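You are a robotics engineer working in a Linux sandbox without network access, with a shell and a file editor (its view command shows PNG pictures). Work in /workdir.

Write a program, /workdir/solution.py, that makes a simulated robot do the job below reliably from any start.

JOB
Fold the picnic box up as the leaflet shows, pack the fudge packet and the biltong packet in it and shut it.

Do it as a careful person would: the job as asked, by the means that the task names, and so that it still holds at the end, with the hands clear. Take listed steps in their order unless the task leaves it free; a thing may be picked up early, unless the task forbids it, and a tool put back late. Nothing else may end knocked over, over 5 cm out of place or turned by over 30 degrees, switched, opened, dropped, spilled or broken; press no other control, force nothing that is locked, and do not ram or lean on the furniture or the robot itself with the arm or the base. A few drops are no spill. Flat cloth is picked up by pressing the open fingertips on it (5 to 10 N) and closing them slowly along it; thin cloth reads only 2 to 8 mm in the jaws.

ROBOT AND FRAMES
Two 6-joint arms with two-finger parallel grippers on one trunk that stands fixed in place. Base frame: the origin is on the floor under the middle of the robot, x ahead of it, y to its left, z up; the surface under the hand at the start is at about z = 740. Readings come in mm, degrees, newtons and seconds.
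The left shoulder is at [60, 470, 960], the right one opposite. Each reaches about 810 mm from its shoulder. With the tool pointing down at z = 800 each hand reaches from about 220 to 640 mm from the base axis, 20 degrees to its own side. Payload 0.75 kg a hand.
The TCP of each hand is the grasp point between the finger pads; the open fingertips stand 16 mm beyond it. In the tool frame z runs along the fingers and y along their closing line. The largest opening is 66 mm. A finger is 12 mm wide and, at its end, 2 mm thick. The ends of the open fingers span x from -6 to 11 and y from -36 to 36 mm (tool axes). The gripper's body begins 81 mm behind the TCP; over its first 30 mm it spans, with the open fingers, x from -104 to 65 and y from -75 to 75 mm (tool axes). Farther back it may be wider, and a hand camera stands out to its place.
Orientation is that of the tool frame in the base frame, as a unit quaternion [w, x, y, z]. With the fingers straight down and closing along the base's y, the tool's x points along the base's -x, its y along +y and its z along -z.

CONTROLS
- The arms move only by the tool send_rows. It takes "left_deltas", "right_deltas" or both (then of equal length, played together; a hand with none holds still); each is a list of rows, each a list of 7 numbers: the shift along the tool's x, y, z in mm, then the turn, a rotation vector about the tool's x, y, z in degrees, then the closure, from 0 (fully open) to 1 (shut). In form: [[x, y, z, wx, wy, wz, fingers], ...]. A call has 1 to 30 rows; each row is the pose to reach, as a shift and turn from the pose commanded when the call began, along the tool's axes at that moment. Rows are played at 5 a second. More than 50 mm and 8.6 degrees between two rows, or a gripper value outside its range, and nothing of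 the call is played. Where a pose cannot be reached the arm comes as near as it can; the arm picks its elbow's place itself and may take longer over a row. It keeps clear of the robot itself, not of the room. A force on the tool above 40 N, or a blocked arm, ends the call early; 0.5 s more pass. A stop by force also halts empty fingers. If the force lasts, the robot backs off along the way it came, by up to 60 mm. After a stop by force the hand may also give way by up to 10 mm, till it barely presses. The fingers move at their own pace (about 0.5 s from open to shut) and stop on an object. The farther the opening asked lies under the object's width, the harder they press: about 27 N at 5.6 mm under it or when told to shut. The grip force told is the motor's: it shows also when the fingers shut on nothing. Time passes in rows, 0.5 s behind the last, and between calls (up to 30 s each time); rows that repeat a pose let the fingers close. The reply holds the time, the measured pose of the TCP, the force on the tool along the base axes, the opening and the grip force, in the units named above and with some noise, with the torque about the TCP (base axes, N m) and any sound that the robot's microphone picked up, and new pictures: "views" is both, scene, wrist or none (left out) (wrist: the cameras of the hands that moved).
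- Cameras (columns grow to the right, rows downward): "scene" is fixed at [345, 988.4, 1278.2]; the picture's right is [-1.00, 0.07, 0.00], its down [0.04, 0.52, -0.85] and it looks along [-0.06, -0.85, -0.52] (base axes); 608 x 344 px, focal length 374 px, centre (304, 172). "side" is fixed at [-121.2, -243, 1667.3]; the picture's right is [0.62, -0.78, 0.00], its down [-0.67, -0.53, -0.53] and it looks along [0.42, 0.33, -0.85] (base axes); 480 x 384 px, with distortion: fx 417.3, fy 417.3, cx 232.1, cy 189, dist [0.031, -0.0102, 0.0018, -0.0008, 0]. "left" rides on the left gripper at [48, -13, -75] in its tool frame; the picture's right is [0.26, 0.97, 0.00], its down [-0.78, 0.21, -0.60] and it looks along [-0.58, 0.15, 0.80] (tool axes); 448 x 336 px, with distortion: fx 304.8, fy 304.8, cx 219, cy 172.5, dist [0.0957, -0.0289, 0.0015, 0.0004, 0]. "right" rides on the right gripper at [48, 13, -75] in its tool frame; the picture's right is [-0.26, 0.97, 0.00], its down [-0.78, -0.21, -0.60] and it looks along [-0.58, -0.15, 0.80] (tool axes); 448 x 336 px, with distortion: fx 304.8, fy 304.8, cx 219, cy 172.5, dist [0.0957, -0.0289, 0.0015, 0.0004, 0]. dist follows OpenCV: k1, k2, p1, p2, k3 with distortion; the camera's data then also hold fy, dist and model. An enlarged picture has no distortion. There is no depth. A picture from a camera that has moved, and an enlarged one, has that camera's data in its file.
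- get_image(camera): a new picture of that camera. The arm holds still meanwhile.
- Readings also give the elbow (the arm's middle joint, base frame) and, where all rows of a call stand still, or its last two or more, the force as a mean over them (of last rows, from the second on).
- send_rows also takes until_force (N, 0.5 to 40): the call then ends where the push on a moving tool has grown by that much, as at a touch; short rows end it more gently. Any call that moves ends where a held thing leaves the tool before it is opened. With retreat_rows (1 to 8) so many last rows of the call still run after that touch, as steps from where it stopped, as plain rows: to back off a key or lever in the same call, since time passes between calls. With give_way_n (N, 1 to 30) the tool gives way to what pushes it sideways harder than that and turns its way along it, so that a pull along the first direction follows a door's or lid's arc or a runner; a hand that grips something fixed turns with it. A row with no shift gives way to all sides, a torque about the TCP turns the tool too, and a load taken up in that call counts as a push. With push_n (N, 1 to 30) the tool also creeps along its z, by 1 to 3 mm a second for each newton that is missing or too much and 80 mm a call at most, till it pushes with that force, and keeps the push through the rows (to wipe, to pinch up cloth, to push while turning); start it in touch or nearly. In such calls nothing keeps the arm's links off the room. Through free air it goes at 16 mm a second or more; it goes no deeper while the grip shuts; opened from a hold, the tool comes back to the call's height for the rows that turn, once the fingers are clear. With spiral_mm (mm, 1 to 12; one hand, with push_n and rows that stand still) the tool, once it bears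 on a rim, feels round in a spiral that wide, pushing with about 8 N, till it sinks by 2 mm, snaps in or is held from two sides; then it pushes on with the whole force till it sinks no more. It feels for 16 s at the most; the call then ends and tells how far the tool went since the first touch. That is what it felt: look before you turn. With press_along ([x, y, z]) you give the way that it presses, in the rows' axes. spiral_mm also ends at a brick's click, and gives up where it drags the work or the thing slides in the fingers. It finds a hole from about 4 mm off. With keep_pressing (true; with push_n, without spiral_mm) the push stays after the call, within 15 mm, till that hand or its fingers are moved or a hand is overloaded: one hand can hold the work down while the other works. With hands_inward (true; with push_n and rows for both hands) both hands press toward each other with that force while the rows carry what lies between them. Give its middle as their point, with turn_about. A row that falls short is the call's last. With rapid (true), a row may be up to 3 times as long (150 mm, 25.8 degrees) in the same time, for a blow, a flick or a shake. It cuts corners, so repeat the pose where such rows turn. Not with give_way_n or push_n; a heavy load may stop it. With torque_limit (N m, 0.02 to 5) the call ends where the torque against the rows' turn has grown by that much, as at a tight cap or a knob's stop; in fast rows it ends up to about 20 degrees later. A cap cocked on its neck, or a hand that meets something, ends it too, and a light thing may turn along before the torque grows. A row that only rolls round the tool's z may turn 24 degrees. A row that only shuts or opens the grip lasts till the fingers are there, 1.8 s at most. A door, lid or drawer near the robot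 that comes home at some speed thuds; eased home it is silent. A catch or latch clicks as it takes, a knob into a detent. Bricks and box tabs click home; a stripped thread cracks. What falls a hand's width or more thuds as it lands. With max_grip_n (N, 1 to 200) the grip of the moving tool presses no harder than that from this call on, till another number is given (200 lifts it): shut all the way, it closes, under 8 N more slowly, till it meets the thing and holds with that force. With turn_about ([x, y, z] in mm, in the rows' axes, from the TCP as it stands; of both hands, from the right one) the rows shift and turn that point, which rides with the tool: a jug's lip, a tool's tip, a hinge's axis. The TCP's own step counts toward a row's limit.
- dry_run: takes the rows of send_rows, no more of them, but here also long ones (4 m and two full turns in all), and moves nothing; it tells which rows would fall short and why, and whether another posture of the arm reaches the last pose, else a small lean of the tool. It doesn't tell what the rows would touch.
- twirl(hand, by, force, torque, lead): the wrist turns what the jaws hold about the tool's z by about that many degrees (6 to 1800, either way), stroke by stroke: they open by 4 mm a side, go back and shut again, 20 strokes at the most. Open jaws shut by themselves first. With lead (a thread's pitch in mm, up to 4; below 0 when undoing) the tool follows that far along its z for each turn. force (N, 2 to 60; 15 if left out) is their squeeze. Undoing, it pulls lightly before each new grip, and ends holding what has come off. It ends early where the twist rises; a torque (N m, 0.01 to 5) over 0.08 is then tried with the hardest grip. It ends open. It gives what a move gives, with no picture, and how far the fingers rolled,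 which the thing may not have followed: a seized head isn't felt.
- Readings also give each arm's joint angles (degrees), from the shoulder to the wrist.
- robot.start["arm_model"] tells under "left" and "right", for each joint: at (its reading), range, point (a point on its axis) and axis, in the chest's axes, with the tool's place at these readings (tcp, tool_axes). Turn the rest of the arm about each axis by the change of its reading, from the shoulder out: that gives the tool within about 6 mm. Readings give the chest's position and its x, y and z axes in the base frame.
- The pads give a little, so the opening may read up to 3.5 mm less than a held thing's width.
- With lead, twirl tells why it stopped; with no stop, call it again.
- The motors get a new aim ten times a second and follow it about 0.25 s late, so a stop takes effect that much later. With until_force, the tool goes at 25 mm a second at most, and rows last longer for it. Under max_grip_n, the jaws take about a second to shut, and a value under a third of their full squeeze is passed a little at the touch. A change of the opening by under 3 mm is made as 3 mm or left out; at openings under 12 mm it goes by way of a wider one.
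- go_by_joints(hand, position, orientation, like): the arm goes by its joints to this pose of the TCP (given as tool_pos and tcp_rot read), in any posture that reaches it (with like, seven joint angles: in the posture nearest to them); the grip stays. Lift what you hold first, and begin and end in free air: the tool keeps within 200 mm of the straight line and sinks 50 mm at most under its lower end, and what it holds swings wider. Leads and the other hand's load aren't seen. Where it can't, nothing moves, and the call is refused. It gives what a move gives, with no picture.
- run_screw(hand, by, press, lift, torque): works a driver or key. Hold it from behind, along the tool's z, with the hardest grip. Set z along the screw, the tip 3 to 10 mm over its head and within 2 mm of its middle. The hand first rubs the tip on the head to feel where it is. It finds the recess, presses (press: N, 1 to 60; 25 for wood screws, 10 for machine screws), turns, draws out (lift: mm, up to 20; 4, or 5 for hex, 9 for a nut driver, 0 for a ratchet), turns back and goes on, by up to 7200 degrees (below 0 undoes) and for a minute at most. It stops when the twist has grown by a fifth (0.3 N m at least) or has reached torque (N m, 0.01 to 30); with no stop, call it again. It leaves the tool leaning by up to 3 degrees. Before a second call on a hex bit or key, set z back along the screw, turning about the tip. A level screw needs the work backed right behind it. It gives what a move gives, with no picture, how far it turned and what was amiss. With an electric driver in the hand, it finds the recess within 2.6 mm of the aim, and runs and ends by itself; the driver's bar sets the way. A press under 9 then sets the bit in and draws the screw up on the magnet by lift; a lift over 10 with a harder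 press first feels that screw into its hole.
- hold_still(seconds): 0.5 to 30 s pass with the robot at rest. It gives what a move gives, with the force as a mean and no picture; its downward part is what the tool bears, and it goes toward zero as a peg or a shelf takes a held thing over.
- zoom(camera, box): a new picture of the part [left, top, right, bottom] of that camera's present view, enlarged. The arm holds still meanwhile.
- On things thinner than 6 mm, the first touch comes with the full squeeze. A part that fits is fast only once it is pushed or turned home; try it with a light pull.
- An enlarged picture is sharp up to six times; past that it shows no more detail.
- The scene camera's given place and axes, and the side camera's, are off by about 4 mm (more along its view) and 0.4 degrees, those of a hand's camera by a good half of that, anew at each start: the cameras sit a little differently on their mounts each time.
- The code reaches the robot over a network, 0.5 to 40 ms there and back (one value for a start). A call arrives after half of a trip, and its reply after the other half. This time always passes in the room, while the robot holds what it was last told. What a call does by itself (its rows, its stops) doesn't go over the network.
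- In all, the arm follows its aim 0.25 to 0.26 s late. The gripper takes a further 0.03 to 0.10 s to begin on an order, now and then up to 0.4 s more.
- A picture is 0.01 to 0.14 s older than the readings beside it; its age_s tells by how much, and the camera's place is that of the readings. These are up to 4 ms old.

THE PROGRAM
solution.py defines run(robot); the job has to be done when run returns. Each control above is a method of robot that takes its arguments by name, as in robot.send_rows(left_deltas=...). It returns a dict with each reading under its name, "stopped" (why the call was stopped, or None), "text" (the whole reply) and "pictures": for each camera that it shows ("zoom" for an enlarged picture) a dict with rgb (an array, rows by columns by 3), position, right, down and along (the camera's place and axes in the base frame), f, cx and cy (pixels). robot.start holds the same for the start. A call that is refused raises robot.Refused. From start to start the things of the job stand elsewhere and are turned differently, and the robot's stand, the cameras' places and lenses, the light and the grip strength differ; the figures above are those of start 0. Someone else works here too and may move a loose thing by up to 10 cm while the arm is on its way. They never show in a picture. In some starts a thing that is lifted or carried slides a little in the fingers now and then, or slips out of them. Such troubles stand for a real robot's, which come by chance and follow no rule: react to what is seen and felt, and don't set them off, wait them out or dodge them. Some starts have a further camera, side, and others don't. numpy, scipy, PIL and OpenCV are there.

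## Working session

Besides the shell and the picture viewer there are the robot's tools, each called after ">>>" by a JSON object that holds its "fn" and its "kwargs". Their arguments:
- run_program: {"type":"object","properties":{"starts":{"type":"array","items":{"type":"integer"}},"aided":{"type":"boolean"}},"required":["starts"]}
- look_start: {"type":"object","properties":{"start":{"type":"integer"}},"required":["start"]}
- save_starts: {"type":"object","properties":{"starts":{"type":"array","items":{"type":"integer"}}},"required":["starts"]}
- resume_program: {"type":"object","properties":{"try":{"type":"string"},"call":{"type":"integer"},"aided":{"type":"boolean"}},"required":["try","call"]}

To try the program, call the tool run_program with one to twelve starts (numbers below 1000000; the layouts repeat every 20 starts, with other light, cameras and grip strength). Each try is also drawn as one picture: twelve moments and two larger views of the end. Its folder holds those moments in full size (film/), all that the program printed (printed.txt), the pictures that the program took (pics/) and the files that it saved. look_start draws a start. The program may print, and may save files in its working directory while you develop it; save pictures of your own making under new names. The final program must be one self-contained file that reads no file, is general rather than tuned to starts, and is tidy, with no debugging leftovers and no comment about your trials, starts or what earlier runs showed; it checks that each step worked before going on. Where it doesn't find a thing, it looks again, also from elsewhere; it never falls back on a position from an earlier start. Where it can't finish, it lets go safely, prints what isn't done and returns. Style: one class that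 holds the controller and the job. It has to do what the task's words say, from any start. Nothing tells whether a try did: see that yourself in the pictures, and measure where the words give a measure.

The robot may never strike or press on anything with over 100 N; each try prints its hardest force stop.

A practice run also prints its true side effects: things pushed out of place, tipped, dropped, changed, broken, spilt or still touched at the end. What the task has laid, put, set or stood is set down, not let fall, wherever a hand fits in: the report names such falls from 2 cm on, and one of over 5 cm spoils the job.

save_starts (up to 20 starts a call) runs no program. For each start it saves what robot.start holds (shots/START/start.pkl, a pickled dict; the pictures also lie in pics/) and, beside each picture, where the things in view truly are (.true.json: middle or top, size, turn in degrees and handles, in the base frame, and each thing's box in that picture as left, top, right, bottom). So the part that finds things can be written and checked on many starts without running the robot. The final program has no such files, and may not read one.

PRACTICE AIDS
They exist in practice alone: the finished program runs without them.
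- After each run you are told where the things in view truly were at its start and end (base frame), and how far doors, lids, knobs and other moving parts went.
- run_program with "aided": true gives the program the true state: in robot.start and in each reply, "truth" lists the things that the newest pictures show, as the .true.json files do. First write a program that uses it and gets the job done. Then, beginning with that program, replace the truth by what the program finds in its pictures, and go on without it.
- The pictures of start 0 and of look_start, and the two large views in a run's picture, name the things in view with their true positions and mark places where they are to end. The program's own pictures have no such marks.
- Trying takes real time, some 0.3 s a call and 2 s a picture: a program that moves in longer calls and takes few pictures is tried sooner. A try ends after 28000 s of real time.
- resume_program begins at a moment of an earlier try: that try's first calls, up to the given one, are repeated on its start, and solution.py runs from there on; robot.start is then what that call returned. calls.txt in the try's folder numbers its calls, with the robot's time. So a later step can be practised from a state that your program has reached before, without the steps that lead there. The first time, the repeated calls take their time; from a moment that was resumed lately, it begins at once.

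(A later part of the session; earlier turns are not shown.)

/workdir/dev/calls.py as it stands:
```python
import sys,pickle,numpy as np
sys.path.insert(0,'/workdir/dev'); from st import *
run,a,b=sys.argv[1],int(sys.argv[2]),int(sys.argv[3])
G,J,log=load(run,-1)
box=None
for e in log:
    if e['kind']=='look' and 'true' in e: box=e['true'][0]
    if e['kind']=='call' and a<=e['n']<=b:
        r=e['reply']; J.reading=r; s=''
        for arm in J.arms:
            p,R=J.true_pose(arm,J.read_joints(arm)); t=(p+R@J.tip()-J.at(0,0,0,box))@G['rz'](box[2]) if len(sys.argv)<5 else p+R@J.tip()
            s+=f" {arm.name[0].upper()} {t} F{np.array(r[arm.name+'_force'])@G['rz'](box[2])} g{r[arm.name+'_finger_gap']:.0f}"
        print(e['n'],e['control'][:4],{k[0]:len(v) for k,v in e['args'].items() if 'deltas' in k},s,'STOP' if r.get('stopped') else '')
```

```bash
cd /workdir; mkdir -p keep/src_059; cp src/* keep/src_059/; dev/br 059_start2 059_start5 059_start7 059_start13 059_start20 059_start24 059_start26 059_start29 059_start30 059_start31 059_start36 059_start37 | grep -v "^ *END\|^ *$" | cut -c1-420
```

```text
059_start2: ctwa@8 btbir@57 s rtfs@86 ''ftns@112 s ''ftfs@146 ftffe@161 s ftfbe@193 ftnfe@212 ftnbe@228 ctwa@248 rtfwote@250 s .'
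   ![315] STOP stopped in row 4 (right hand): the held thing left the tool; the commanded pose is now the measured one
    ftbwatf@331 'ctwa@359 ftfw@361 s ''ftnw@402 s ''ltlott@436 ptbp@436 s ptfp@475 stl@503 
059_start5: ctwa@8 btbir@50 s rtfs@80 ''ftns@107 s ''ftfs@154 s ftffe@186 s ftfbe@219 ftnfe@237 ftnbe@257 ctwa@274 rtfwote@276 s .'
   ![343] STOP stopped in row 3 (right hand): the held thing left the tool; the commanded pose is now the measured one
   ![345] STOP stopped in row 4 (right hand): the held thing left the tool; the commanded pose is now the measured one
    ftbwatf@361 'ctwa@391 ftfw@393 s ''ftnw@430 s ''ltlott@465 ptbp@465 s ptfp@501 stl@520 
059_start7: ctwa@8 btbir@45 s rtfs@69 ''ftns@96 s .''ftfs@140 s ftffe@173 ftfbe@192 ftnfe@212 ftnbe@232 ctwa@247 rtfwote@249 s ....
   ![326] STOP stopped in row 3 (right hand): the held thing left the tool; the commanded pose is now the measured one
    ftbwatf@343 'ctwa@371 ftfw@373 s ''ftnw@407 s .''ltlott@444 ptbp@444 s ptfp@483 stl@506 
059_start13: ctwa@8 btbir@29 s rtfs@51 .''ftns@82 s ''ftfs@126 ftffe@145 ftfbe@162 ftnfe@178 ftnbe@196 ctwa@214 rtfwote@216 s .'
   ![286] STOP stopped in row 4 (right hand): the held thing left the tool; the commanded pose is now the measured one
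    ftbwatf@301 ....ctwa@342 ftfw@344 s .''ftnw@390 s s s .''ltlott@439 ptbp@439 s ptfp@473 stl@497 
059_start20: ctwa@8 btbir@71 s rtfs@94 ''ftns@120 s s g 
   ![148] TROUBLE right hand out of reach: row 3 (row 3: the arm would meet the robot's body; short by 11.0 mm and 1.0 degrees)
    s s .''ftfs@197 s ftffe@233 s s ftfbe@281 s ftnfe@312 s ftnbe@347 s ctwa@365 rtfwote@367 s .'
   ![431] STOP stopped in row 3 (right hand): the held thing left the tool; the commanded pose is now the measured one
   ![433] STOP stopped in row 4 (right hand): the held thing left the tool; the commanded pose is now the measured one
    ftbwatf@449 .'ctwa@479 ftfw@481 s .''ftnw@526 s .''ltlott@564 ptbp@564 s ptfp@602 stl@624 
059_start24: ctwa@8 btbir@51 rtfs@58 .''ftns@87 s ...''ftfs@144 ftffe@165 ftfbe@183 ftnfe@202 ftnbe@219 ctwa@236 rtfwote@238 s .'ftbwatf@324 'ctwa@353 ftfw@355 s .''ftnw@398 s ..''ltlott@443 ptbp@443 s ptfp@481 stl@506 
059_start26: ctwa@8 btbir@71 s rtfs@94 ''ftns@120 s .''ftfs@165 ftffe@183 ftfbe@202 ftnfe@221 ftnbe@238 ctwa@257 rtfwote@259 s .'
   ![328] STOP stopped in row 4 (right hand): the held thing left the tool; the commanded pose is now the measured one
    ftbwatf@344 'ctwa@370 ftfw@372 s ''ftnw@413 s .''ltlott@455 ptbp@455 s ptfp@497 stl@523 
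059_start29: ctwa@8 btbir@56 s rtfs@79 ''ftns@106 s .''ftfs@149 s ftffe@182 ftfbe@200 ftnfe@220 ftnbe@238 ctwa@255 rtfwote@257 s .'
   ![327] STOP stopped in row 4 (right hand): the held thing left the tool; the commanded pose is now the measured one
    ftbwatf@343 'ctwa@371 ftfw@373 s ''ftnw@414 s ''ltlott@450 ptbp@450 s ptfp@484 stl@506 
059_start30: ctwa@8 btbir@28 s rtfs@50 ''ftns@75 s ''ftfs@115 ftffe@134 ftfbe@154 ftnfe@173 ftnbe@192 ctwa@211 rtfwote@213 s .'
   ![285] STOP stopped in row 4 (right hand): the held thing left the tool; the commanded pose is now the measured one
   ![294] STOP stopped in row 4 (left hand): the force on the tool passed its limit at 40 N (the readings are from after the stop); the commanded pose is 
   ![295] TROUBLE stopped in row 4 (left hand): the force on the tool passed its limit at 40 N (the readings are from after the stop); the commanded pose 
    ftbwatf@307 'ctwa@334 ftfw@336 s ''ftnw@378 s ''ltlott@415 ptbp@415 s ptfp@453 
   ![467] STOP stopped in row 5 (right hand): the held thing left the tool; the commanded pose is now the measured one
   ![468] TROUBLE stopped in row 5 (right hand): the held thing left the tool; the commanded pose is now the measured one
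    stl@497 
059_start31: ctwa@8 btbir@48 s rtfs@72 ''ftns@99 s ''ftfs@141 s ftffe@176 ftfbe@192 ftnfe@210 ftnbe@230 ctwa@247 rtfwote@249 s ..'
   ![312] STOP stopped in row 3 (right hand): the held thing left the tool; the commanded pose is now the measured one
   ![314] STOP stopped in row 4 (right hand): the held thing left the tool; the commanded pose is now the measured one
    ftbwatf@336 .'ctwa@370 ftfw@372 s ''ftnw@413 s ..''ltlott@459 ptbp@459 s ptfp@498 stl@520 
059_start36: ctwa@8 btbir@34 s rtfs@62 ''ftns@88 s ...''ftfs@138 ftffe@154 s ftfbe@182 ftnfe@197 ftnbe@215 ctwa@229 rtfwote@231 s .'
   ![290] STOP stopped in row 4 (right hand): the held thing left the tool; the commanded pose is now the measured one
    ftbwatf@306 'ctwa@332 ftfw@334 s ''ftnw@368 s .''ltlott@406 ptbp@406 s ptfp@441 stl@462 
059_start37: ctwa@8 btbir@31 rtfs@38 .''ftns@69 s .''ftfs@114 s ftffe@150 ftfbe@170 ftnfe@190 ftnbe@209 ctwa@226 rtfwote@228 s ..'
   ![305] STOP stopped in row 4 (right hand): the held thing left the tool; the commanded pose is now the measured one
   ![309] STOP stopped in row 1 (right hand): the held thing left the tool; the commanded pose is now the measured one
    ftbwatf@321 'ctwa@349 ftfw@351 s ''ftnw@394 s s s ''ltlott@439 ptbp@439 s ptfp@480 stl@499 <BAD@534> 
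```

View /workdir/runs/059_start20/film.png

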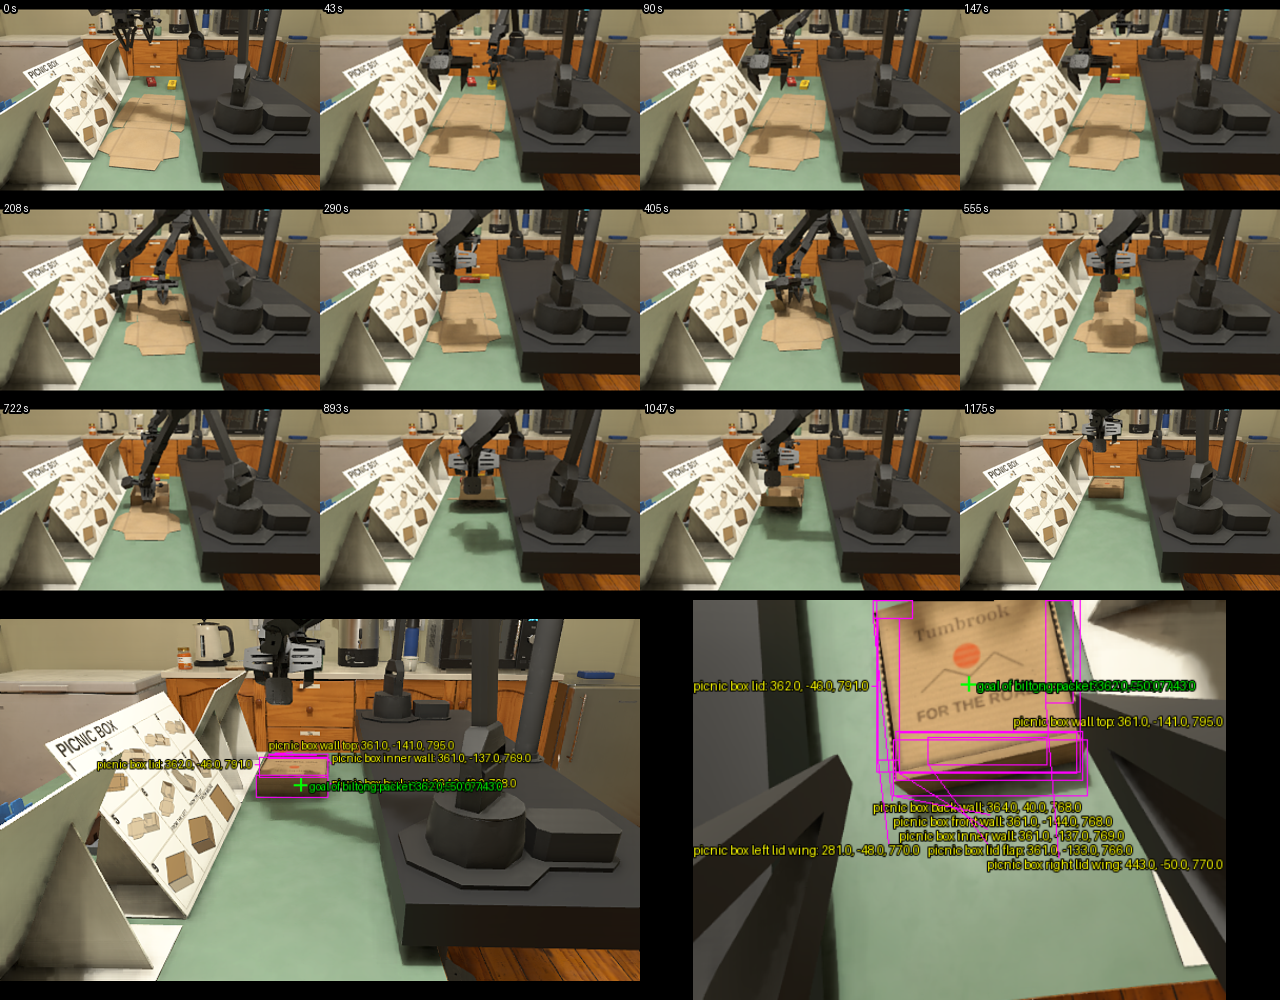

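```bash
cd /workdir; cat > dev/prise2.py <<'EOF'
import sys,re,glob
for p in sorted(sum((glob.glob(f'/workdir/runs/{a}/out.txt') for a in sys.argv[2:]),[])):
    step='';out=[];roll=''
    g=lambda s,t,d='': (re.search(t,s) or [d,d])[1]
    for l in open(p):
        if ' STEP ' in l: step=l.split('STEP ')[1].split(' |')[0].strip()
        if sys.argv[1] not in step: continue
        key={'far side':'fs','near side':'ns','far wing':'fwg','near wing':'nwg','back wall':' l','front wall':' fw'}[sys.argv[1]]
        if ' roll (' in l: roll=g(l,r'roll \(0 (\S+)')
        elif ' touch ' in l: tch=l
        elif ' engaged ' in l: eng=l
        elif ' stroke 0 40' in l:
            out.append(f"r{roll} z{g(tch,r'err \[\S+ \S+ (\S+)\]')} Fz{g(tch,r'F \[\S+ \S+ (\S+)\]')} e[{g(eng,r'err \[([^]]*)\]')}] g{g(eng,r'gf ([\d.]+)')}>{g(l,r'gf ([\d.]+)')} a{g(l,key+r':(-?\d+)','0')}")
        elif ' released' in l: out[-1]+=f"/{g(l,key+r':(-?\d+)','0')}"
    print(p.split('/')[-2][9:].rjust(3),' | '.join(out))
EOF
for s in "far side" "near side" "far wing" "near wing" "back wall" "front wall"; do echo "== $s"; python3 dev/prise2.py "$s" '059*'; done
```

```text
== far side
 13 r6 z-2.7 Fz7.8 e[-0.9 3.3 3.0] g7.8>0.1 a16/16 | r6 z-2.7 Fz10.7 e[-6.0 0.3 5.3] g6.2>2.0 a59/27
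  2 r6 z-1.2 Fz10.8 e[-2.5 1.9 2.5] g7.2>3.8 a46/19
 20 r6 z-1.4 Fz9.5 e[-2.4 1.8 3.3] g6.8>4.4 a45/18
 24 r6 z-0.9 Fz10.0 e[-2.7 1.8 3.0] g7.0>0.0 a0/0 | r6 z-0.9 Fz9.6 e[-3.8 -0.1 2.9] g7.0>4.1 a48/22
 26 r6 z0.0 Fz10.9 e[-1.0 0.1 3.0] g8.1>4.4 a45/17
 29 r6 z1.3 Fz12.7 e[-1.0 -0.3 4.4] g7.3>4.3 a43/14
 30 r6 z-1.5 Fz9.2 e[-1.7 1.6 3.2] g7.0>4.4 a50/21
 31 r6 z-0.2 Fz12.4 e[-1.5 2.7 3.5] g7.4>4.6 a45/18
 36 r6 z0.6 Fz11.2 e[0.2 0.7 3.5] g8.7>5.5 a45/14
 37 r6 z-1.3 Fz14.4 e[-2.1 -0.3 3.0] g7.8>0.1 a12/12 | r6 z-1.3 Fz11.6 e[-8.8 -0.0 2.8] g3.8>3.4 a51/22
  5 r6 z-1.7 Fz9.2 e[-1.3 2.9 2.8] g6.9>4.5 a48/20
  7 r6 z-1.7 Fz8.2 e[0.2 1.7 4.3] g7.9>4.1 a49/19
== near side
 13 r-6 z0.1 Fz11.1 e[1.0 -1.0 3.9] g7.7>4.8 a54/29
  2 r-6 z0.3 Fz14.3 e[2.4 -0.2 2.8] g8.1>6.7 a42/19
 20 r-2.5 z1.1 Fz13.3 e[1.9 -1.1 2.5] g7.9>0.0 a11/11 | r-2.5 z1.0 Fz12.6 e[5.2 0.3 5.0] g8.1>1.5 a89/43
 24 r-6 z-0.6 Fz12.2 e[3.1 -1.4 3.3] g7.1>0.1 a0/0 | r-6 z-0.5 Fz10.7 e[3.2 -0.3 3.0] g7.3>0.1 a0/0 | r-6 z-0.4 Fz12.2 e[3.3 -1.0 2.9] g8.2>0.2 a4/4 | r-6 z-0.5 Fz10.5 e[2.9 -0.4 3.2] g6.2>2.3 a67/36
 26 r-6 z0.9 Fz12.6 e[2.4 -2.6 6.7] g8.0>0.2 a6/6 | r-6 z0.5 Fz12.9 e[2.9 -2.2 4.4] g7.4>2.6 a79/42
 29 r-6 z0.9 Fz11.5 e[3.5 -1.7 3.6] g8.0>0.0 a8/8 | r-6 z0.9 Fz13.1 e[4.9 -1.8 5.1] g7.1>2.2 a85/41
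 30 r-6 z-1.1 Fz11.3 e[1.0 -2.7 4.0] g7.8>4.2 a60/30
 31 r-6 z0.8 Fz13.7 e[2.0 -0.8 3.9] g8.1>5.5 a51/24
 36 r-6 z-0.5 Fz13.0 e[3.1 -1.5 3.2] g7.4>0.0 a0/0 | r-6 z-0.5 Fz12.2 e[2.9 -1.1 2.9] g7.3>0.1 a0/0 | r-6 z-0.3 Fz11.7 e[3.1 -1.8 2.8] g9.4>0.1 a5/5 | r-6 z-0.5 Fz12.4 e[3.3 -2.1 3.2] g6.8>2.4 a67/35
 37 r-6 z5.5 Fz16.7 e[69.5 -24.8 12.6] g0.1>0.1 a0/0 | r-6 z3.1 Fz18.5 e[2.2 -1.3 3.1] g8.4>7.2 a36/30
  5 r-6 z1.1 Fz13.6 e[0.3 -2.2 3.9] g8.1>7.2 a45/21
  7 r-6 z1.5 Fz17.7 e[1.7 -0.3 3.5] g7.7>0.1 a7/7 | r-6 z1.5 Fz18.6 e[2.9 -0.3 3.1] g7.7>2.3 a80/40
== far wing
 13 r6 z-2.9 Fz10.0 e[-0.6 1.0 3.2] g6.1>0.0 a16/16 | r6 z-2.6 Fz10.6 e[-4.0 0.8 3.2] g4.8>3.0 a62/29
  2 r6 z-1.6 Fz9.7 e[-1.8 1.3 2.8] g6.5>4.5 a44/18
 20 r6 z-1.0 Fz9.2 e[-1.1 -0.0 3.6] g7.6>0.1 a9/9 | r6 z-1.1 Fz10.4 e[-2.4 -0.5 4.5] g6.6>3.6 a60/30
 24 r6 z-0.5 Fz12.5 e[-1.8 -0.2 4.2] g7.6>0.1 a12/12 | r6 z-0.7 Fz12.1 e[-3.6 -0.3 5.0] g6.8>2.7 a67/31
 26 r6 z0.1 Fz12.5 e[-0.5 -0.9 2.9] g6.6>4.5 a44/18
 29 r6 z1.2 Fz14.1 e[-0.6 1.6 4.2] g6.5>4.9 a43/18
 30 r6 z-1.2 Fz10.9 e[-1.0 2.2 2.7] g6.7>4.8 a46/20
 31 r6 z0.2 Fz7.7 e[-0.6 0.3 3.4] g5.7>4.1 a46/19
 36 r6 z0.9 Fz14.1 e[-0.6 -1.5 3.3] g6.5>5.0 a42/17
 37 r6 z-1.3 Fz12.3 e[-2.7 1.3 3.1] g6.1>4.4 a46/19
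  5 r6 z-1.6 Fz10.1 e[-1.0 0.9 2.8] g6.1>3.9 a44/18
  7 r6 z-1.5 Fz9.6 e[-0.1 1.6 3.0] g7.4>4.2 a46/20
== near wing
 13 r-6 z-3.4 Fz10.6 e[3.6 1.6 2.8] g7.5>0.0 a0/0 | r-6 z-3.3 Fz7.0 e[3.4 0.9 2.5] g7.2>6.0 a42/17
  2 r-6 z-2.5 Fz8.4 e[1.2 0.2 2.9] g6.7>5.4 a41/16
 20 r-6 z-1.6 Fz8.2 e[2.2 0.4 2.9] g6.8>0.0 a0/0 | r-6 z-1.6 Fz8.9 e[2.2 0.8 2.6] g6.5>6.6 a39/16
 24 r-6 z-0.0 Fz18.5 e[2.5 -0.4 2.6] g6.8>0.0 a0/0 | r-6 z-0.1 Fz14.4 e[2.6 0.1 2.5] g7.5>0.0 a5/5 | r-6 z-0.0 Fz11.4 e[3.2 -0.3 2.5] g8.6>4.1 a53/26
 26 r-6 z0.6 Fz10.6 e[3.3 0.1 3.1] g7.2>0.1 a11/11 | r-6 z0.6 Fz11.0 e[4.6 0.2 3.1] g6.3>2.5 a57/26
 29 r-6 z1.8 Fz16.0 e[1.3 -0.9 2.6] g6.6>5.9 a35/14
 30 r-6 z-1.4 Fz13.1 e[-0.5 1.0 3.1] g7.8>6.0 a36/12
 31 r-6 z0.4 Fz12.5 e[1.5 -0.4 3.3] g5.8>0.0 a0/0 | r-6 z0.3 Fz17.1 e[1.5 0.7 3.2] g7.4>0.0 a9/9 | r-6 z0.3 Fz15.7 e[2.6 1.2 2.8] g7.7>4.4 a56/27
 36 r-6 z1.9 Fz19.7 e[3.8 -0.8 2.7] g7.4>0.0 a0/0 | r-6 z1.7 Fz19.7 e[3.7 -0.5 2.7] g6.7>6.5 a31/10
 37 r-6 z-1.6 Fz10.0 e[1.0 1.4 3.2] g8.0>6.4 a41/15
  5 r-6 z-1.4 Fz8.3 e[0.5 -0.3 2.7] g7.8>6.8 a40/17
  7 r-6 z-1.8 Fz11.7 e[3.7 0.9 2.5] g6.0>0.0 a0/0 | r-6 z-1.9 Fz13.0 e[3.4 0.4 2.6] g7.1>5.3 a42/18
== back wall
 13 r z-2.2 Fz5.9 e[-2.2 -2.8 2.6] g2.3>0.7 a32/5 | r z-2.5 Fz9.9 e[-1.3 0.3 2.8] g2.6>0.2 a28/7 | r z-2.3 Fz6.2 e[-2.1 -8.7 2.7] g1.8>0.7 a28/7 | r z-2.4 Fz6.9 e[-2.4 -8.9 2.7] g2.5>0.5 a29/7
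  2 r z0.2 Fz18.1 e[0.7 -0.5 2.7] g0.0>1.7 a36/6
 20 r z-1.3 Fz12.7 e[-1.4 3.1 2.6] g2.9>0.1 a0/0 | r z-1.2 Fz14.4 e[-2.2 -0.8 2.8] g2.7>1.7 a34/7
 24 r z-0.1 Fz20.4 e[-2.3 2.9 2.8] g2.7>2.2 a35/6
 26 r z-0.2 Fz16.5 e[-1.4 -2.1 3.2] g3.7>1.5 a36/7
 29 r z1.5 Fz22.9 e[1.1 -1.0 2.9] g3.2>1.9 a35/6
 30 r z-0.9 Fz10.6 e[0.2 1.8 2.6] g2.4>1.9 a29/5
 31 r z0.1 Fz10.0 e[-0.9 -3.0 3.6] g2.8>0.1 a0/0 | r z0.3 Fz7.4 e[-2.2 -3.6 2.9] g2.9>1.6 a26/4
 36 r z0.3 Fz16.6 e[-1.0 -1.8 2.7] g1.6>1.4 a33/6
 37 r z1.2 Fz17.2 e[2.0 0.2 3.2] g2.6>0.9 a31/6
  5 r z-0.3 Fz11.7 e[-0.1 -2.2 3.1] g2.3>1.5 a37/7
  7 r z-2.1 Fz4.1 e[-1.6 -2.6 2.6] g2.1>1.2 a35/7
== front wall
 13 r z1.0 Fz16.7 e[2.9 3.0 2.8] g5.4>0.1 a0/0 | r z0.9 Fz17.1 e[1.2 3.4 2.8] g6.6>1.2 a32/12
  2 r z1.5 Fz19.5 e[0.7 1.8 2.9] g6.8>0.1 a0/0 | r z1.4 Fz18.1 e[1.2 2.4 2.8] g8.2>1.0 a30/11
 20 r z0.9 Fz13.6 e[2.1 2.4 2.9] g6.5>0.0 a0/0 | r z0.7 Fz17.5 e[0.7 2.7 3.3] g6.8>0.9 a34/12
 24 r z0.9 Fz14.4 e[0.4 1.1 2.9] g6.6>0.0 a0/0 | r z1.0 Fz12.2 e[0.4 3.3 2.9] g7.5>1.1 a31/12
 26 r z1.5 Fz16.7 e[0.4 1.4 3.3] g7.0>0.0 a0/0 | r z1.4 Fz16.0 e[0.1 2.4 3.3] g8.0>1.4 a30/11
 29 r z0.2 Fz15.3 e[-0.7 2.3 3.3] g6.4>0.2 a2/2 | r z0.2 Fz12.5 e[0.4 2.8 3.3] g6.6>1.1 a33/12
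 30 r z-0.6 Fz14.6 e[3.1 3.5 3.3] g5.1>0.0 a2/2 | r z-0.7 Fz14.4 e[3.2 4.2 3.2] g6.9>1.7 a34/12
 31 r z1.5 Fz14.1 e[1.5 1.9 2.7] g5.9>0.1 a2/2 | r z1.3 Fz17.7 e[0.6 2.5 2.9] g7.0>0.5 a32/11 | r z1.5 Fz19.7 e[-1.1 8.3 4.3] g3.7>0.8 a39/15
 36 r z1.2 Fz19.7 e[1.3 2.2 2.7] g7.1>0.1 a0/0 | r z1.1 Fz14.7 e[1.6 3.0 2.9] g6.6>0.8 a34/12
 37 r z2.4 Fz15.9 e[-0.7 3.7 4.5] g6.0>0.1 a0/0 | r z2.2 Fz14.6 e[-1.2 4.3 4.6] g6.3>0.1 a4/4 | r z2.4 Fz17.3 e[-2.8 5.3 5.2] g4.2>0.9 a32/11
  5 r z1.5 Fz13.4 e[1.1 4.5 3.6] g6.4>0.1 a0/0 | r z1.7 Fz16.2 e[-1.9 4.6 3.3] g6.6>1.1 a32/11
  7 r z2.1 Fz16.6 e[1.9 1.2 2.7] g6.8>0.0 a0/0 | r z2.1 Fz17.9 e[1.3 2.0 2.7] g8.9>0.2 a30/11 | r z2.1 Fz16.9 e[0.4 15.0 6.6] g1.1>0.7 a34/13 | r z2.1 Fz14.5 e[-0.6 19.8 8.5] g1.4>0.2 a35/14
```

```bash
cd /workdir; awk -F'[][]' '$2>=69 && $2<=100' runs/059_start37/out.txt | grep -v "^ *moved\| drag " | cut -c1-200; python3 dev/calls.py 059_start37 86 98 | cut -c1-150; echo; awk -F'[][]' '$2>=528' runs/059_start37/out.txt | grep -v "^ *moved" | cut -c1-250
```

```text
[69] t=141 fit [397.8 119.0 2.6] 222 0.0 9.9 [0.3 0.2 0.1] (77.4)
[69] look ok [397.8 119.0 2.6] err [1.5 0.0 -0.3]  | true fs:78
[69] t=141 real=443 STEP fold the near side | fs:78 [-1.5 -0.0 0.3]
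[69] t=141 station [397.8 119.0 2.6] -25.0 [442.0 78.0 0.0] 15.0 | fs:78 [-1.5 -0.0 0.3]
[70] t=145 missing 0.0
[70] t=145 missing 0.0
[71] t=146 missing 0.0
[71] t=146 missing 0.0
[81] t=156 dragged [3.9 4.0] | fs:78 [43.0 -37.5 -2.5]
[85] t=164 fit [441.9 81.0 -0.1] 390 0.0 0.0 [0.2 0.2 0.1] ()
[85] look ok [441.9 81.0 -0.1] err [1.1 -0.6 -0.2]  | true fs:78
[85] t=164 roll (0 -6 -94) | fs:78 [-1.1 0.6 0.2]
[86] t=166 missing 0.0
[87] t=168 missing 0.0
[95] t=178 touch R + [-76.7 -65.3 12.1] - [-138.8 -60.7 5.5] err [1.5 1.1 5.5] F [0.9 0.3 16.7] gap 62.6 gf 0.0
[96] t=180 engaged R + [-9.4 -99.1 22.4] - [-70.5 -87.6 12.6] err [69.5 -24.8 12.6] F [0.5 -1.2 0.0] gap 62.9 gf 0.1
[97] t=182 stroke 0 40 12 R + [-11.1 -98.0 46.1] - [-72.4 -87.3 36.8] err [56.2 -24.9 2.2] F [0.2 0.3 -1.6] gap 62.9 gf 0.1 | fs:78 [-0.1 3.6 0.5]
[98] t=184 released | fs:78 [-0.1 3.6 0.5]
[99] t=186 touch R + [-82.3 -69.1 9.5] - [-144.6 -63.6 3.1] err [0.5 -1.4 3.1] F [-3.0 -5.8 18.5] gap 62.9 gf 0.7
[100] t=187 engaged R + [-73.2 -68.8 9.9] - [-138.3 -63.5 2.9] err [2.2 -1.3 3.1] F [-17.0 -4.5 -0.1] gap 65.7 gf 8.4
86 send {'l': 7}  L [27.8 -8.2 92.9] F[-3.3  2.6  1.3] g0 R [  -1.6 -175.6  201.2] F[0.1 0.2 1.3] g66 
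87 send {'l': 4}  L [28.9 -7.3 17. ] F[-2.6  2.2  1.8] g0 R [  -1.5 -175.5  201.1] F[-1.   0.2  1.4] g66 
88 send {'l': 1}  L [27.  -6.2 12.2] F[ 0.1 -0.9  0.9] g0 R [  -1.4 -175.6  201. ] F[-0.1  0.4  0.9] g66 
89 send {'l': 1}  L [23.4 -5.1 11.3] F[ 0.7 -0.6 -1.5] g0 R [  -1.5 -175.6  200.9] F[-0.4  0.3  0.8] g66 
90 send {'l': 1}  L [27.  -7.1 13.4] F[ 2.1 -2.  -2.1] g0 R [  -1.6 -175.7  200.8] F[ 0.2 -0.8  0.2] g66 
91 send {'l': 8}  L [25.  -8.3  2.9] F[11.3 -2.7 19.9] g0 R [  -1.6 -176.   200.5] F[-0.5  0.5  1. ] g66 
92 send {'r': 10}  L [24.1 -8.2  2.9] F[11.3 -2.4 19.9] g0 R [-115.6  -62.7   94. ] F[-1.7 -5.9 -0.3] g63 
93 send {'r': 5}  L [24.  -8.1  2.9] F[10.5 -2.9 20.7] g0 R [-116.9  -62.    12.1] F[-0.1  1.7  1.8] g63 
94 send {'r': 1}  L [23.9 -8.1  2.9] F[10.1 -2.5 20.2] g0 R [-112.9  -63.    12.5] F[-2.  -5.4  0.4] g63 
95 send {'r': 4}  L [23.9 -8.1  2.8] F[11.2 -2.  18.9] g0 R [-112.1  -61.4    8.8] F[ 0.9  0.3 16.7] g63 
96 send {'r': 6}  L [24.7 -6.1  3. ] F[ 8.9 -0.7 20.2] g0 R [-38.8 -90.4  17.5] F[ 0.5 -1.2  0. ] g63 
97 send {'r': 7}  L [24.6 -6.1  2.9] F[ 9.6  0.2 20.7] g0 R [-40.3 -89.9  41.4] F[ 0.2  0.3 -1.6] g63 
98 send {'r': 7}  L [24.4 -6.1  2.9] F[ 9.3 -0.3 20.9] g0 R [-112.9  -64.4   13.1] F[ 2.8  4.2 -1.6] g63 

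[530] t=938 lid pressed R + [-2.0 -30.8 52.9] - [-2.6 -94.3 52.9] err [-0.2 -0.1 0.6] F [-0.1 -0.6 6.5] gap 63.5 gf 0.0 | fs:90 ns:90 fbe:93 nbe:93 ffe:90 nfe:90 fw:90 wt:82 iw:97 bw:90 l:92 fwg:93 nwg:94 fl:89 [1.5 -9.8 0.6]
[534] t=948 fit [408.7 -56.0 0.4] 806 0.0 48.3 [0.2 0.1 0.1] (86.6 96.6 88.0)
[534] look BAD [408.7 -56.0 0.4] err [5.1 -0.1 -0.0] fs:6 ns:-6 fbe:5 nbe:8 ffe:-4 nfe:-5 wt:5 iw:3 nwg:-4 | true fs:90 ns:90 fbe:92 nbe:92 ffe:90 nfe:90 fw:90 wt:82 iw:97 bw:88 l:93 fwg:93 nwg:94 fl:87
```

```bash
cd /workdir; grep "^table\|^calibrated" runs/059_start20/out.txt | cut -c1-250; awk -F'[][]' '$2>=120 && $2<=185' runs/059_start20/out.txt | grep -v "^ *moved\| drag \| fit \|missing" | cut -c1-190; echo; awk -F'[][]' '$2>=283 && $2<=307' runs/059_start30/out.txt | grep -v "^ *moved" | cut -c1-210;  python3 dev/calls.py 059_start30 286 296 | cut -c1-150
```

```text
calibrated True gauge [-3.2 2.5 0.3] L [0.2 -0.3 0.2 0.3 1.9 1.9 1.6 -1.3 -2.7 -1.5 1.1 0.8 -0.1 -0.0 -0.0] R [-0.6 -0.5 0.5 1.9 1.6 0.9 2.4 1.3 -0.6 1.0 -1.2 -0.3 -0.0 -0.0 -0.0]
table 475.0 128.0 -345.0
calibrated True gauge [-3.1 2.1 0.2] L [0.3 -0.3 0.1 0.3 1.9 1.9 1.6 -1.6 -3.0 -1.3 1.2 1.2 -0.1 -0.1 -0.1] R [-0.7 -0.4 0.4 1.9 1.5 0.7 2.4 1.6 0.4 1.0 -1.6 -0.8 0.1 -0.0 0.0]
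[120] look ok [298.9 132.9 5.8] err [0.3 0.2 0.3]  | true fs:79
[120] t=239 real=771 STEP fold the near side | fs:79 [-0.3 -0.2 -0.3]
[120] t=239 station [298.9 132.9 5.8] -39.3 [370.0 122.0 6.0] 0.4 | fs:79 [-0.3 -0.2 -0.3]
[132] t=255 dragged [0.3 2.5] | fs:79 [67.7 -10.9 0.3]
[136] look ok [367.1 122.2 6.2] err [0.5 0.2 0.1]  | true fs:79
[136] t=262 station [367.1 122.2 6.2] -1.7 [370.0 122.0 6.0] 0.4 | fs:79 [-0.5 -0.2 -0.1]
[136] t=262 roll (0 -2.5 -94) | fs:79 [-0.5 -0.2 -0.1]
[146] guard right shelf 3.0 leaflet 181
[148] t=277 TROUBLE right hand out of reach, approached as far as the arm can: row 3 (row 3: the arm would meet the robot's body; short by 11.0 mm and 1.0 degrees) | fs:79 [-0.5 -0.2 0.2]
[159] look ok [366.1 122.0 6.3] err [0.5 -0.1 0.1] fs:-3 | true fs:79
[159] t=290 station [366.1 122.0 6.3] -2.7 [370.0 122.0 6.0] 0.5 | fs:79 [-0.5 0.1 -0.1]
[167] t=302 dragged [1.7 1.4] | fs:79 [4.5 0.1 -0.5]
[171] look ok [371.0 122.6 6.2] err [0.4 -0.4 0.4]  | true fs:79
[171] t=310 station [371.0 122.6 6.2] 0.1 [370.0 122.0 6.0] 0.4 | fs:79 [-0.4 0.4 -0.4]
[171] t=310 roll (0 -2.5 -94) | fs:79 [-0.4 0.4 -0.4]
[179] t=323 touch R + [-81.5 -65.0 3.7] - [-143.6 -61.0 1.1] err [1.0 -0.7 1.1] F [-3.3 -2.6 13.3] gap 62.3 gf 0.0
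[180] t=324 engaged R + [-73.1 -65.6 4.1] - [-138.1 -61.3 1.1] err [1.9 -1.1 2.5] F [-17.8 -7.1 -0.8] gap 65.2 gf 7.9
[181] t=326 stroke 0 40 12 R + [-12.6 -89.6 44.0] - [-74.3 -80.3 39.0] err [53.2 -20.7 4.5] F [1.0 -2.2 -2.8] gap 62.6 gf 0.0 | fs:79 ns:11 [-0.4 -0.6 -0.0]
[182] t=328 released | fs:79 ns:11 [-0.4 -0.6 -0.0]
[183] t=330 touch R + [-82.0 -65.8 3.8] - [-144.1 -61.1 1.0] err [0.8 -1.6 1.0] F [-2.8 -4.8 12.6] gap 62.3 gf 0.0
[184] t=331 engaged R + [-70.2 -63.7 6.7] - [-135.1 -59.2 3.5] err [5.2 0.3 5.0] F [-18.0 -5.5 2.0] gap 65.2 gf 8.1
[185] t=333 stroke 0 40 12 R + [-26.1 -79.4 44.3] - [-88.7 -70.6 39.9] err [39.5 -11.7 5.4] F [-4.2 -0.8 -3.4] gap 63.4 gf 1.5 | fs:79 ns:89 [-0.4 -0.6 0.3]

[283] t=519 roll R + [1.3 -45.7 57.4] - [1.0 -96.4 28.1] err [0.9 1.3 1.7] F [-2.5 -3.6 3.8] gap 58.5 gf 1.2 | fs:91 ns:89 fbe:93 nbe:101 ffe:98 nfe:101 fw:91 wt:75 iw:12 [-0.3 0.3 0.1]
[284] t=520 roll R + [1.9 -50.1 38.7] - [1.7 -91.0 25.4] err [1.6 3.3 7.9] F [-3.9 -7.7 12.3] gap 43.0 gf 2.9 | fs:91 ns:92 fbe:93 nbe:101 ffe:92 nfe:100 fw:90 wt:82 iw:34 [-0.3 0.3 0.1]
[285] STOP stopped in row 4 (right hand): the held thing left the tool; the commanded pose is now the measured one
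[286] t=523 roll R + [2.4 -65.6 21.1] - [2.3 -91.2 20.2] err [2.4 2.9 3.8] F [-0.5 -3.7 -2.7] gap 25.6 gf 4.4 | fs:91 ns:91 fbe:93 nbe:101 ffe:92 nfe:92 fw:90 wt:98 iw:54 [-0.3 1.3 0.2]
[287] t=524 seat 13.3 R + [2.4 -63.7 23.1] - [2.5 -94.0 28.3] err [2.2 8.1 13.3] F [-2.7 -5.4 2.7] gap 30.8 gf 2.8 | fs:91 ns:91 fbe:93 nbe:101 ffe:90 nfe:90 fw:89 wt:97 iw:51 [-0.3 1.3 0.1]
[288] t=525 seat 10.5 R + [3.0 -63.0 20.3] - [3.0 -93.6 25.6] err [2.8 8.6 16.5] F [-3.4 -7.3 6.9] gap 31.0 gf 3.1 | fs:91 ns:91 fbe:93 nbe:101 ffe:90 nfe:90 fw:90 wt:98 iw:52 [-0.3 1.3 0.1]
[291] t=528 pinch R + [3.5 -82.2 20.5] - [3.5 -91.0 20.4] err [4.9 3.5 4.0] F [4.9 5.5 -9.0] gap 8.8 gf 9.0 | fs:91 ns:91 fbe:92 nbe:101 ffe:90 nfe:90 fw:90 wt:70 iw:110 [0.7 2.3 0.4]
[292] t=530 pressed 12 False R + [3.2 -81.8 19.1] - [3.1 -90.8 18.9] err [4.5 4.0 4.6] F [1.2 0.6 10.1] gap 9.0 gf 9.7 | fs:91 ns:91 fbe:92 nbe:101 ffe:90 nfe:90 fw:90 wt:76 iw:104 [0.7 2.3 0.4]
[293] heard click, click
[293] t=530 pressed 20 True R + [3.3 -81.9 17.2] - [3.3 -91.1 16.9] err [4.6 3.9 2.6] F [5.1 5.6 13.0] gap 9.2 gf 9.9 | fs:91 ns:91 fbe:92 nbe:101 ffe:90 nfe:90 fw:90 wt:81 iw:100 [0.7 2.3 0.4]
[294] STOP stopped in row 4 (left hand): the force on the tool passed its limit at 40 N (the readings are from after the stop); the commanded pose is now the measured one
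[295] t=532 TROUBLE stopped in row 4 (left hand): the force on the tool passed its limit at 40 N (the readings are from after the stop); the commanded pose is now the measured one | fs:91 ns:91 fbe:92 nbe:101 f
[307] t=547 fit [340.5 48.6 -0.7] 359 0.0 46.9 [0.2 0.2 0.1] (92.8 78.0 95.0)
[307] look ok [340.5 48.6 -0.7] err [1.0 -0.6 0.0] fbe:7 ffe:11 nfe:10 wt:-3 iw:-3 | true fs:91 ns:91 fbe:92 nbe:101 ffe:90 nfe:90 fw:90 wt:81 iw:98
[307] t=547 real=1958 STEP fold the back wall and the flap | fs:91 ns:91 fbe:92 nbe:101 ffe:90 nfe:90 fw:90 wt:81 iw:98 [-1.0 0.6 -0.0]
286 send {'l': 1, 'r': 1}  L [ 1.6 41.2  2. ] F[-1.7 -2.1 12.7] g0 R [  2.5 -77.4  20.6] F[-0.5 -3.7 -2.7] g26 
287 send {'r': 3}  L [ 1.7 41.3  1.8] F[ 0.2 -1.  14.1] g0 R [  2.5 -77.9  25.7] F[-2.7 -5.4  2.7] g31 
288 send {'r': 1}  L [ 1.7 41.4  1.8] F[-1.  -1.7 13.5] g0 R [  3.  -77.3  23. ] F[-3.4 -7.3  6.9] g31 
289 send {'r': 1}  L [ 1.7 41.4  1.8] F[-0.4 -0.2 13.9] g0 R [  4.1 -77.1  17.7] F[-2.5 -7.4  8.4] g31 
290 send {'r': 8}  L [ 2.  42.   1.8] F[-2.1  1.  16.8] g0 R [  5.  -84.5  20.5] F[ 4.8  5.6 -9. ] g9 
292 send {'r': 4}  L [ 2.  42.   1.6] F[ 0.  -3.  11.8] g0 R [  4.6 -84.3  19. ] F[ 1.2  0.6 10.1] g9 
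293 send {'r': 2}  L [ 2.  42.   1.6] F[-0.8 -2.7 14. ] g0 R [  4.7 -84.5  17. ] F[ 5.   5.7 13. ] g9 
294 send {'r': 4}  L [ 1.8 38.9  5. ] F[-0.5 -0.2  0.4] g0 R [  5.5 -82.1  23.4] F[0.5 1.1 1.5] g24 STOP
296 send {'l': 1}  L [ 3.2 39.1 11.3] F[ 0.3  0.1 -3.3] g0 R [  5.3 -82.2  23.3] F[ 0.6 -1.1  1.1] g24 
```

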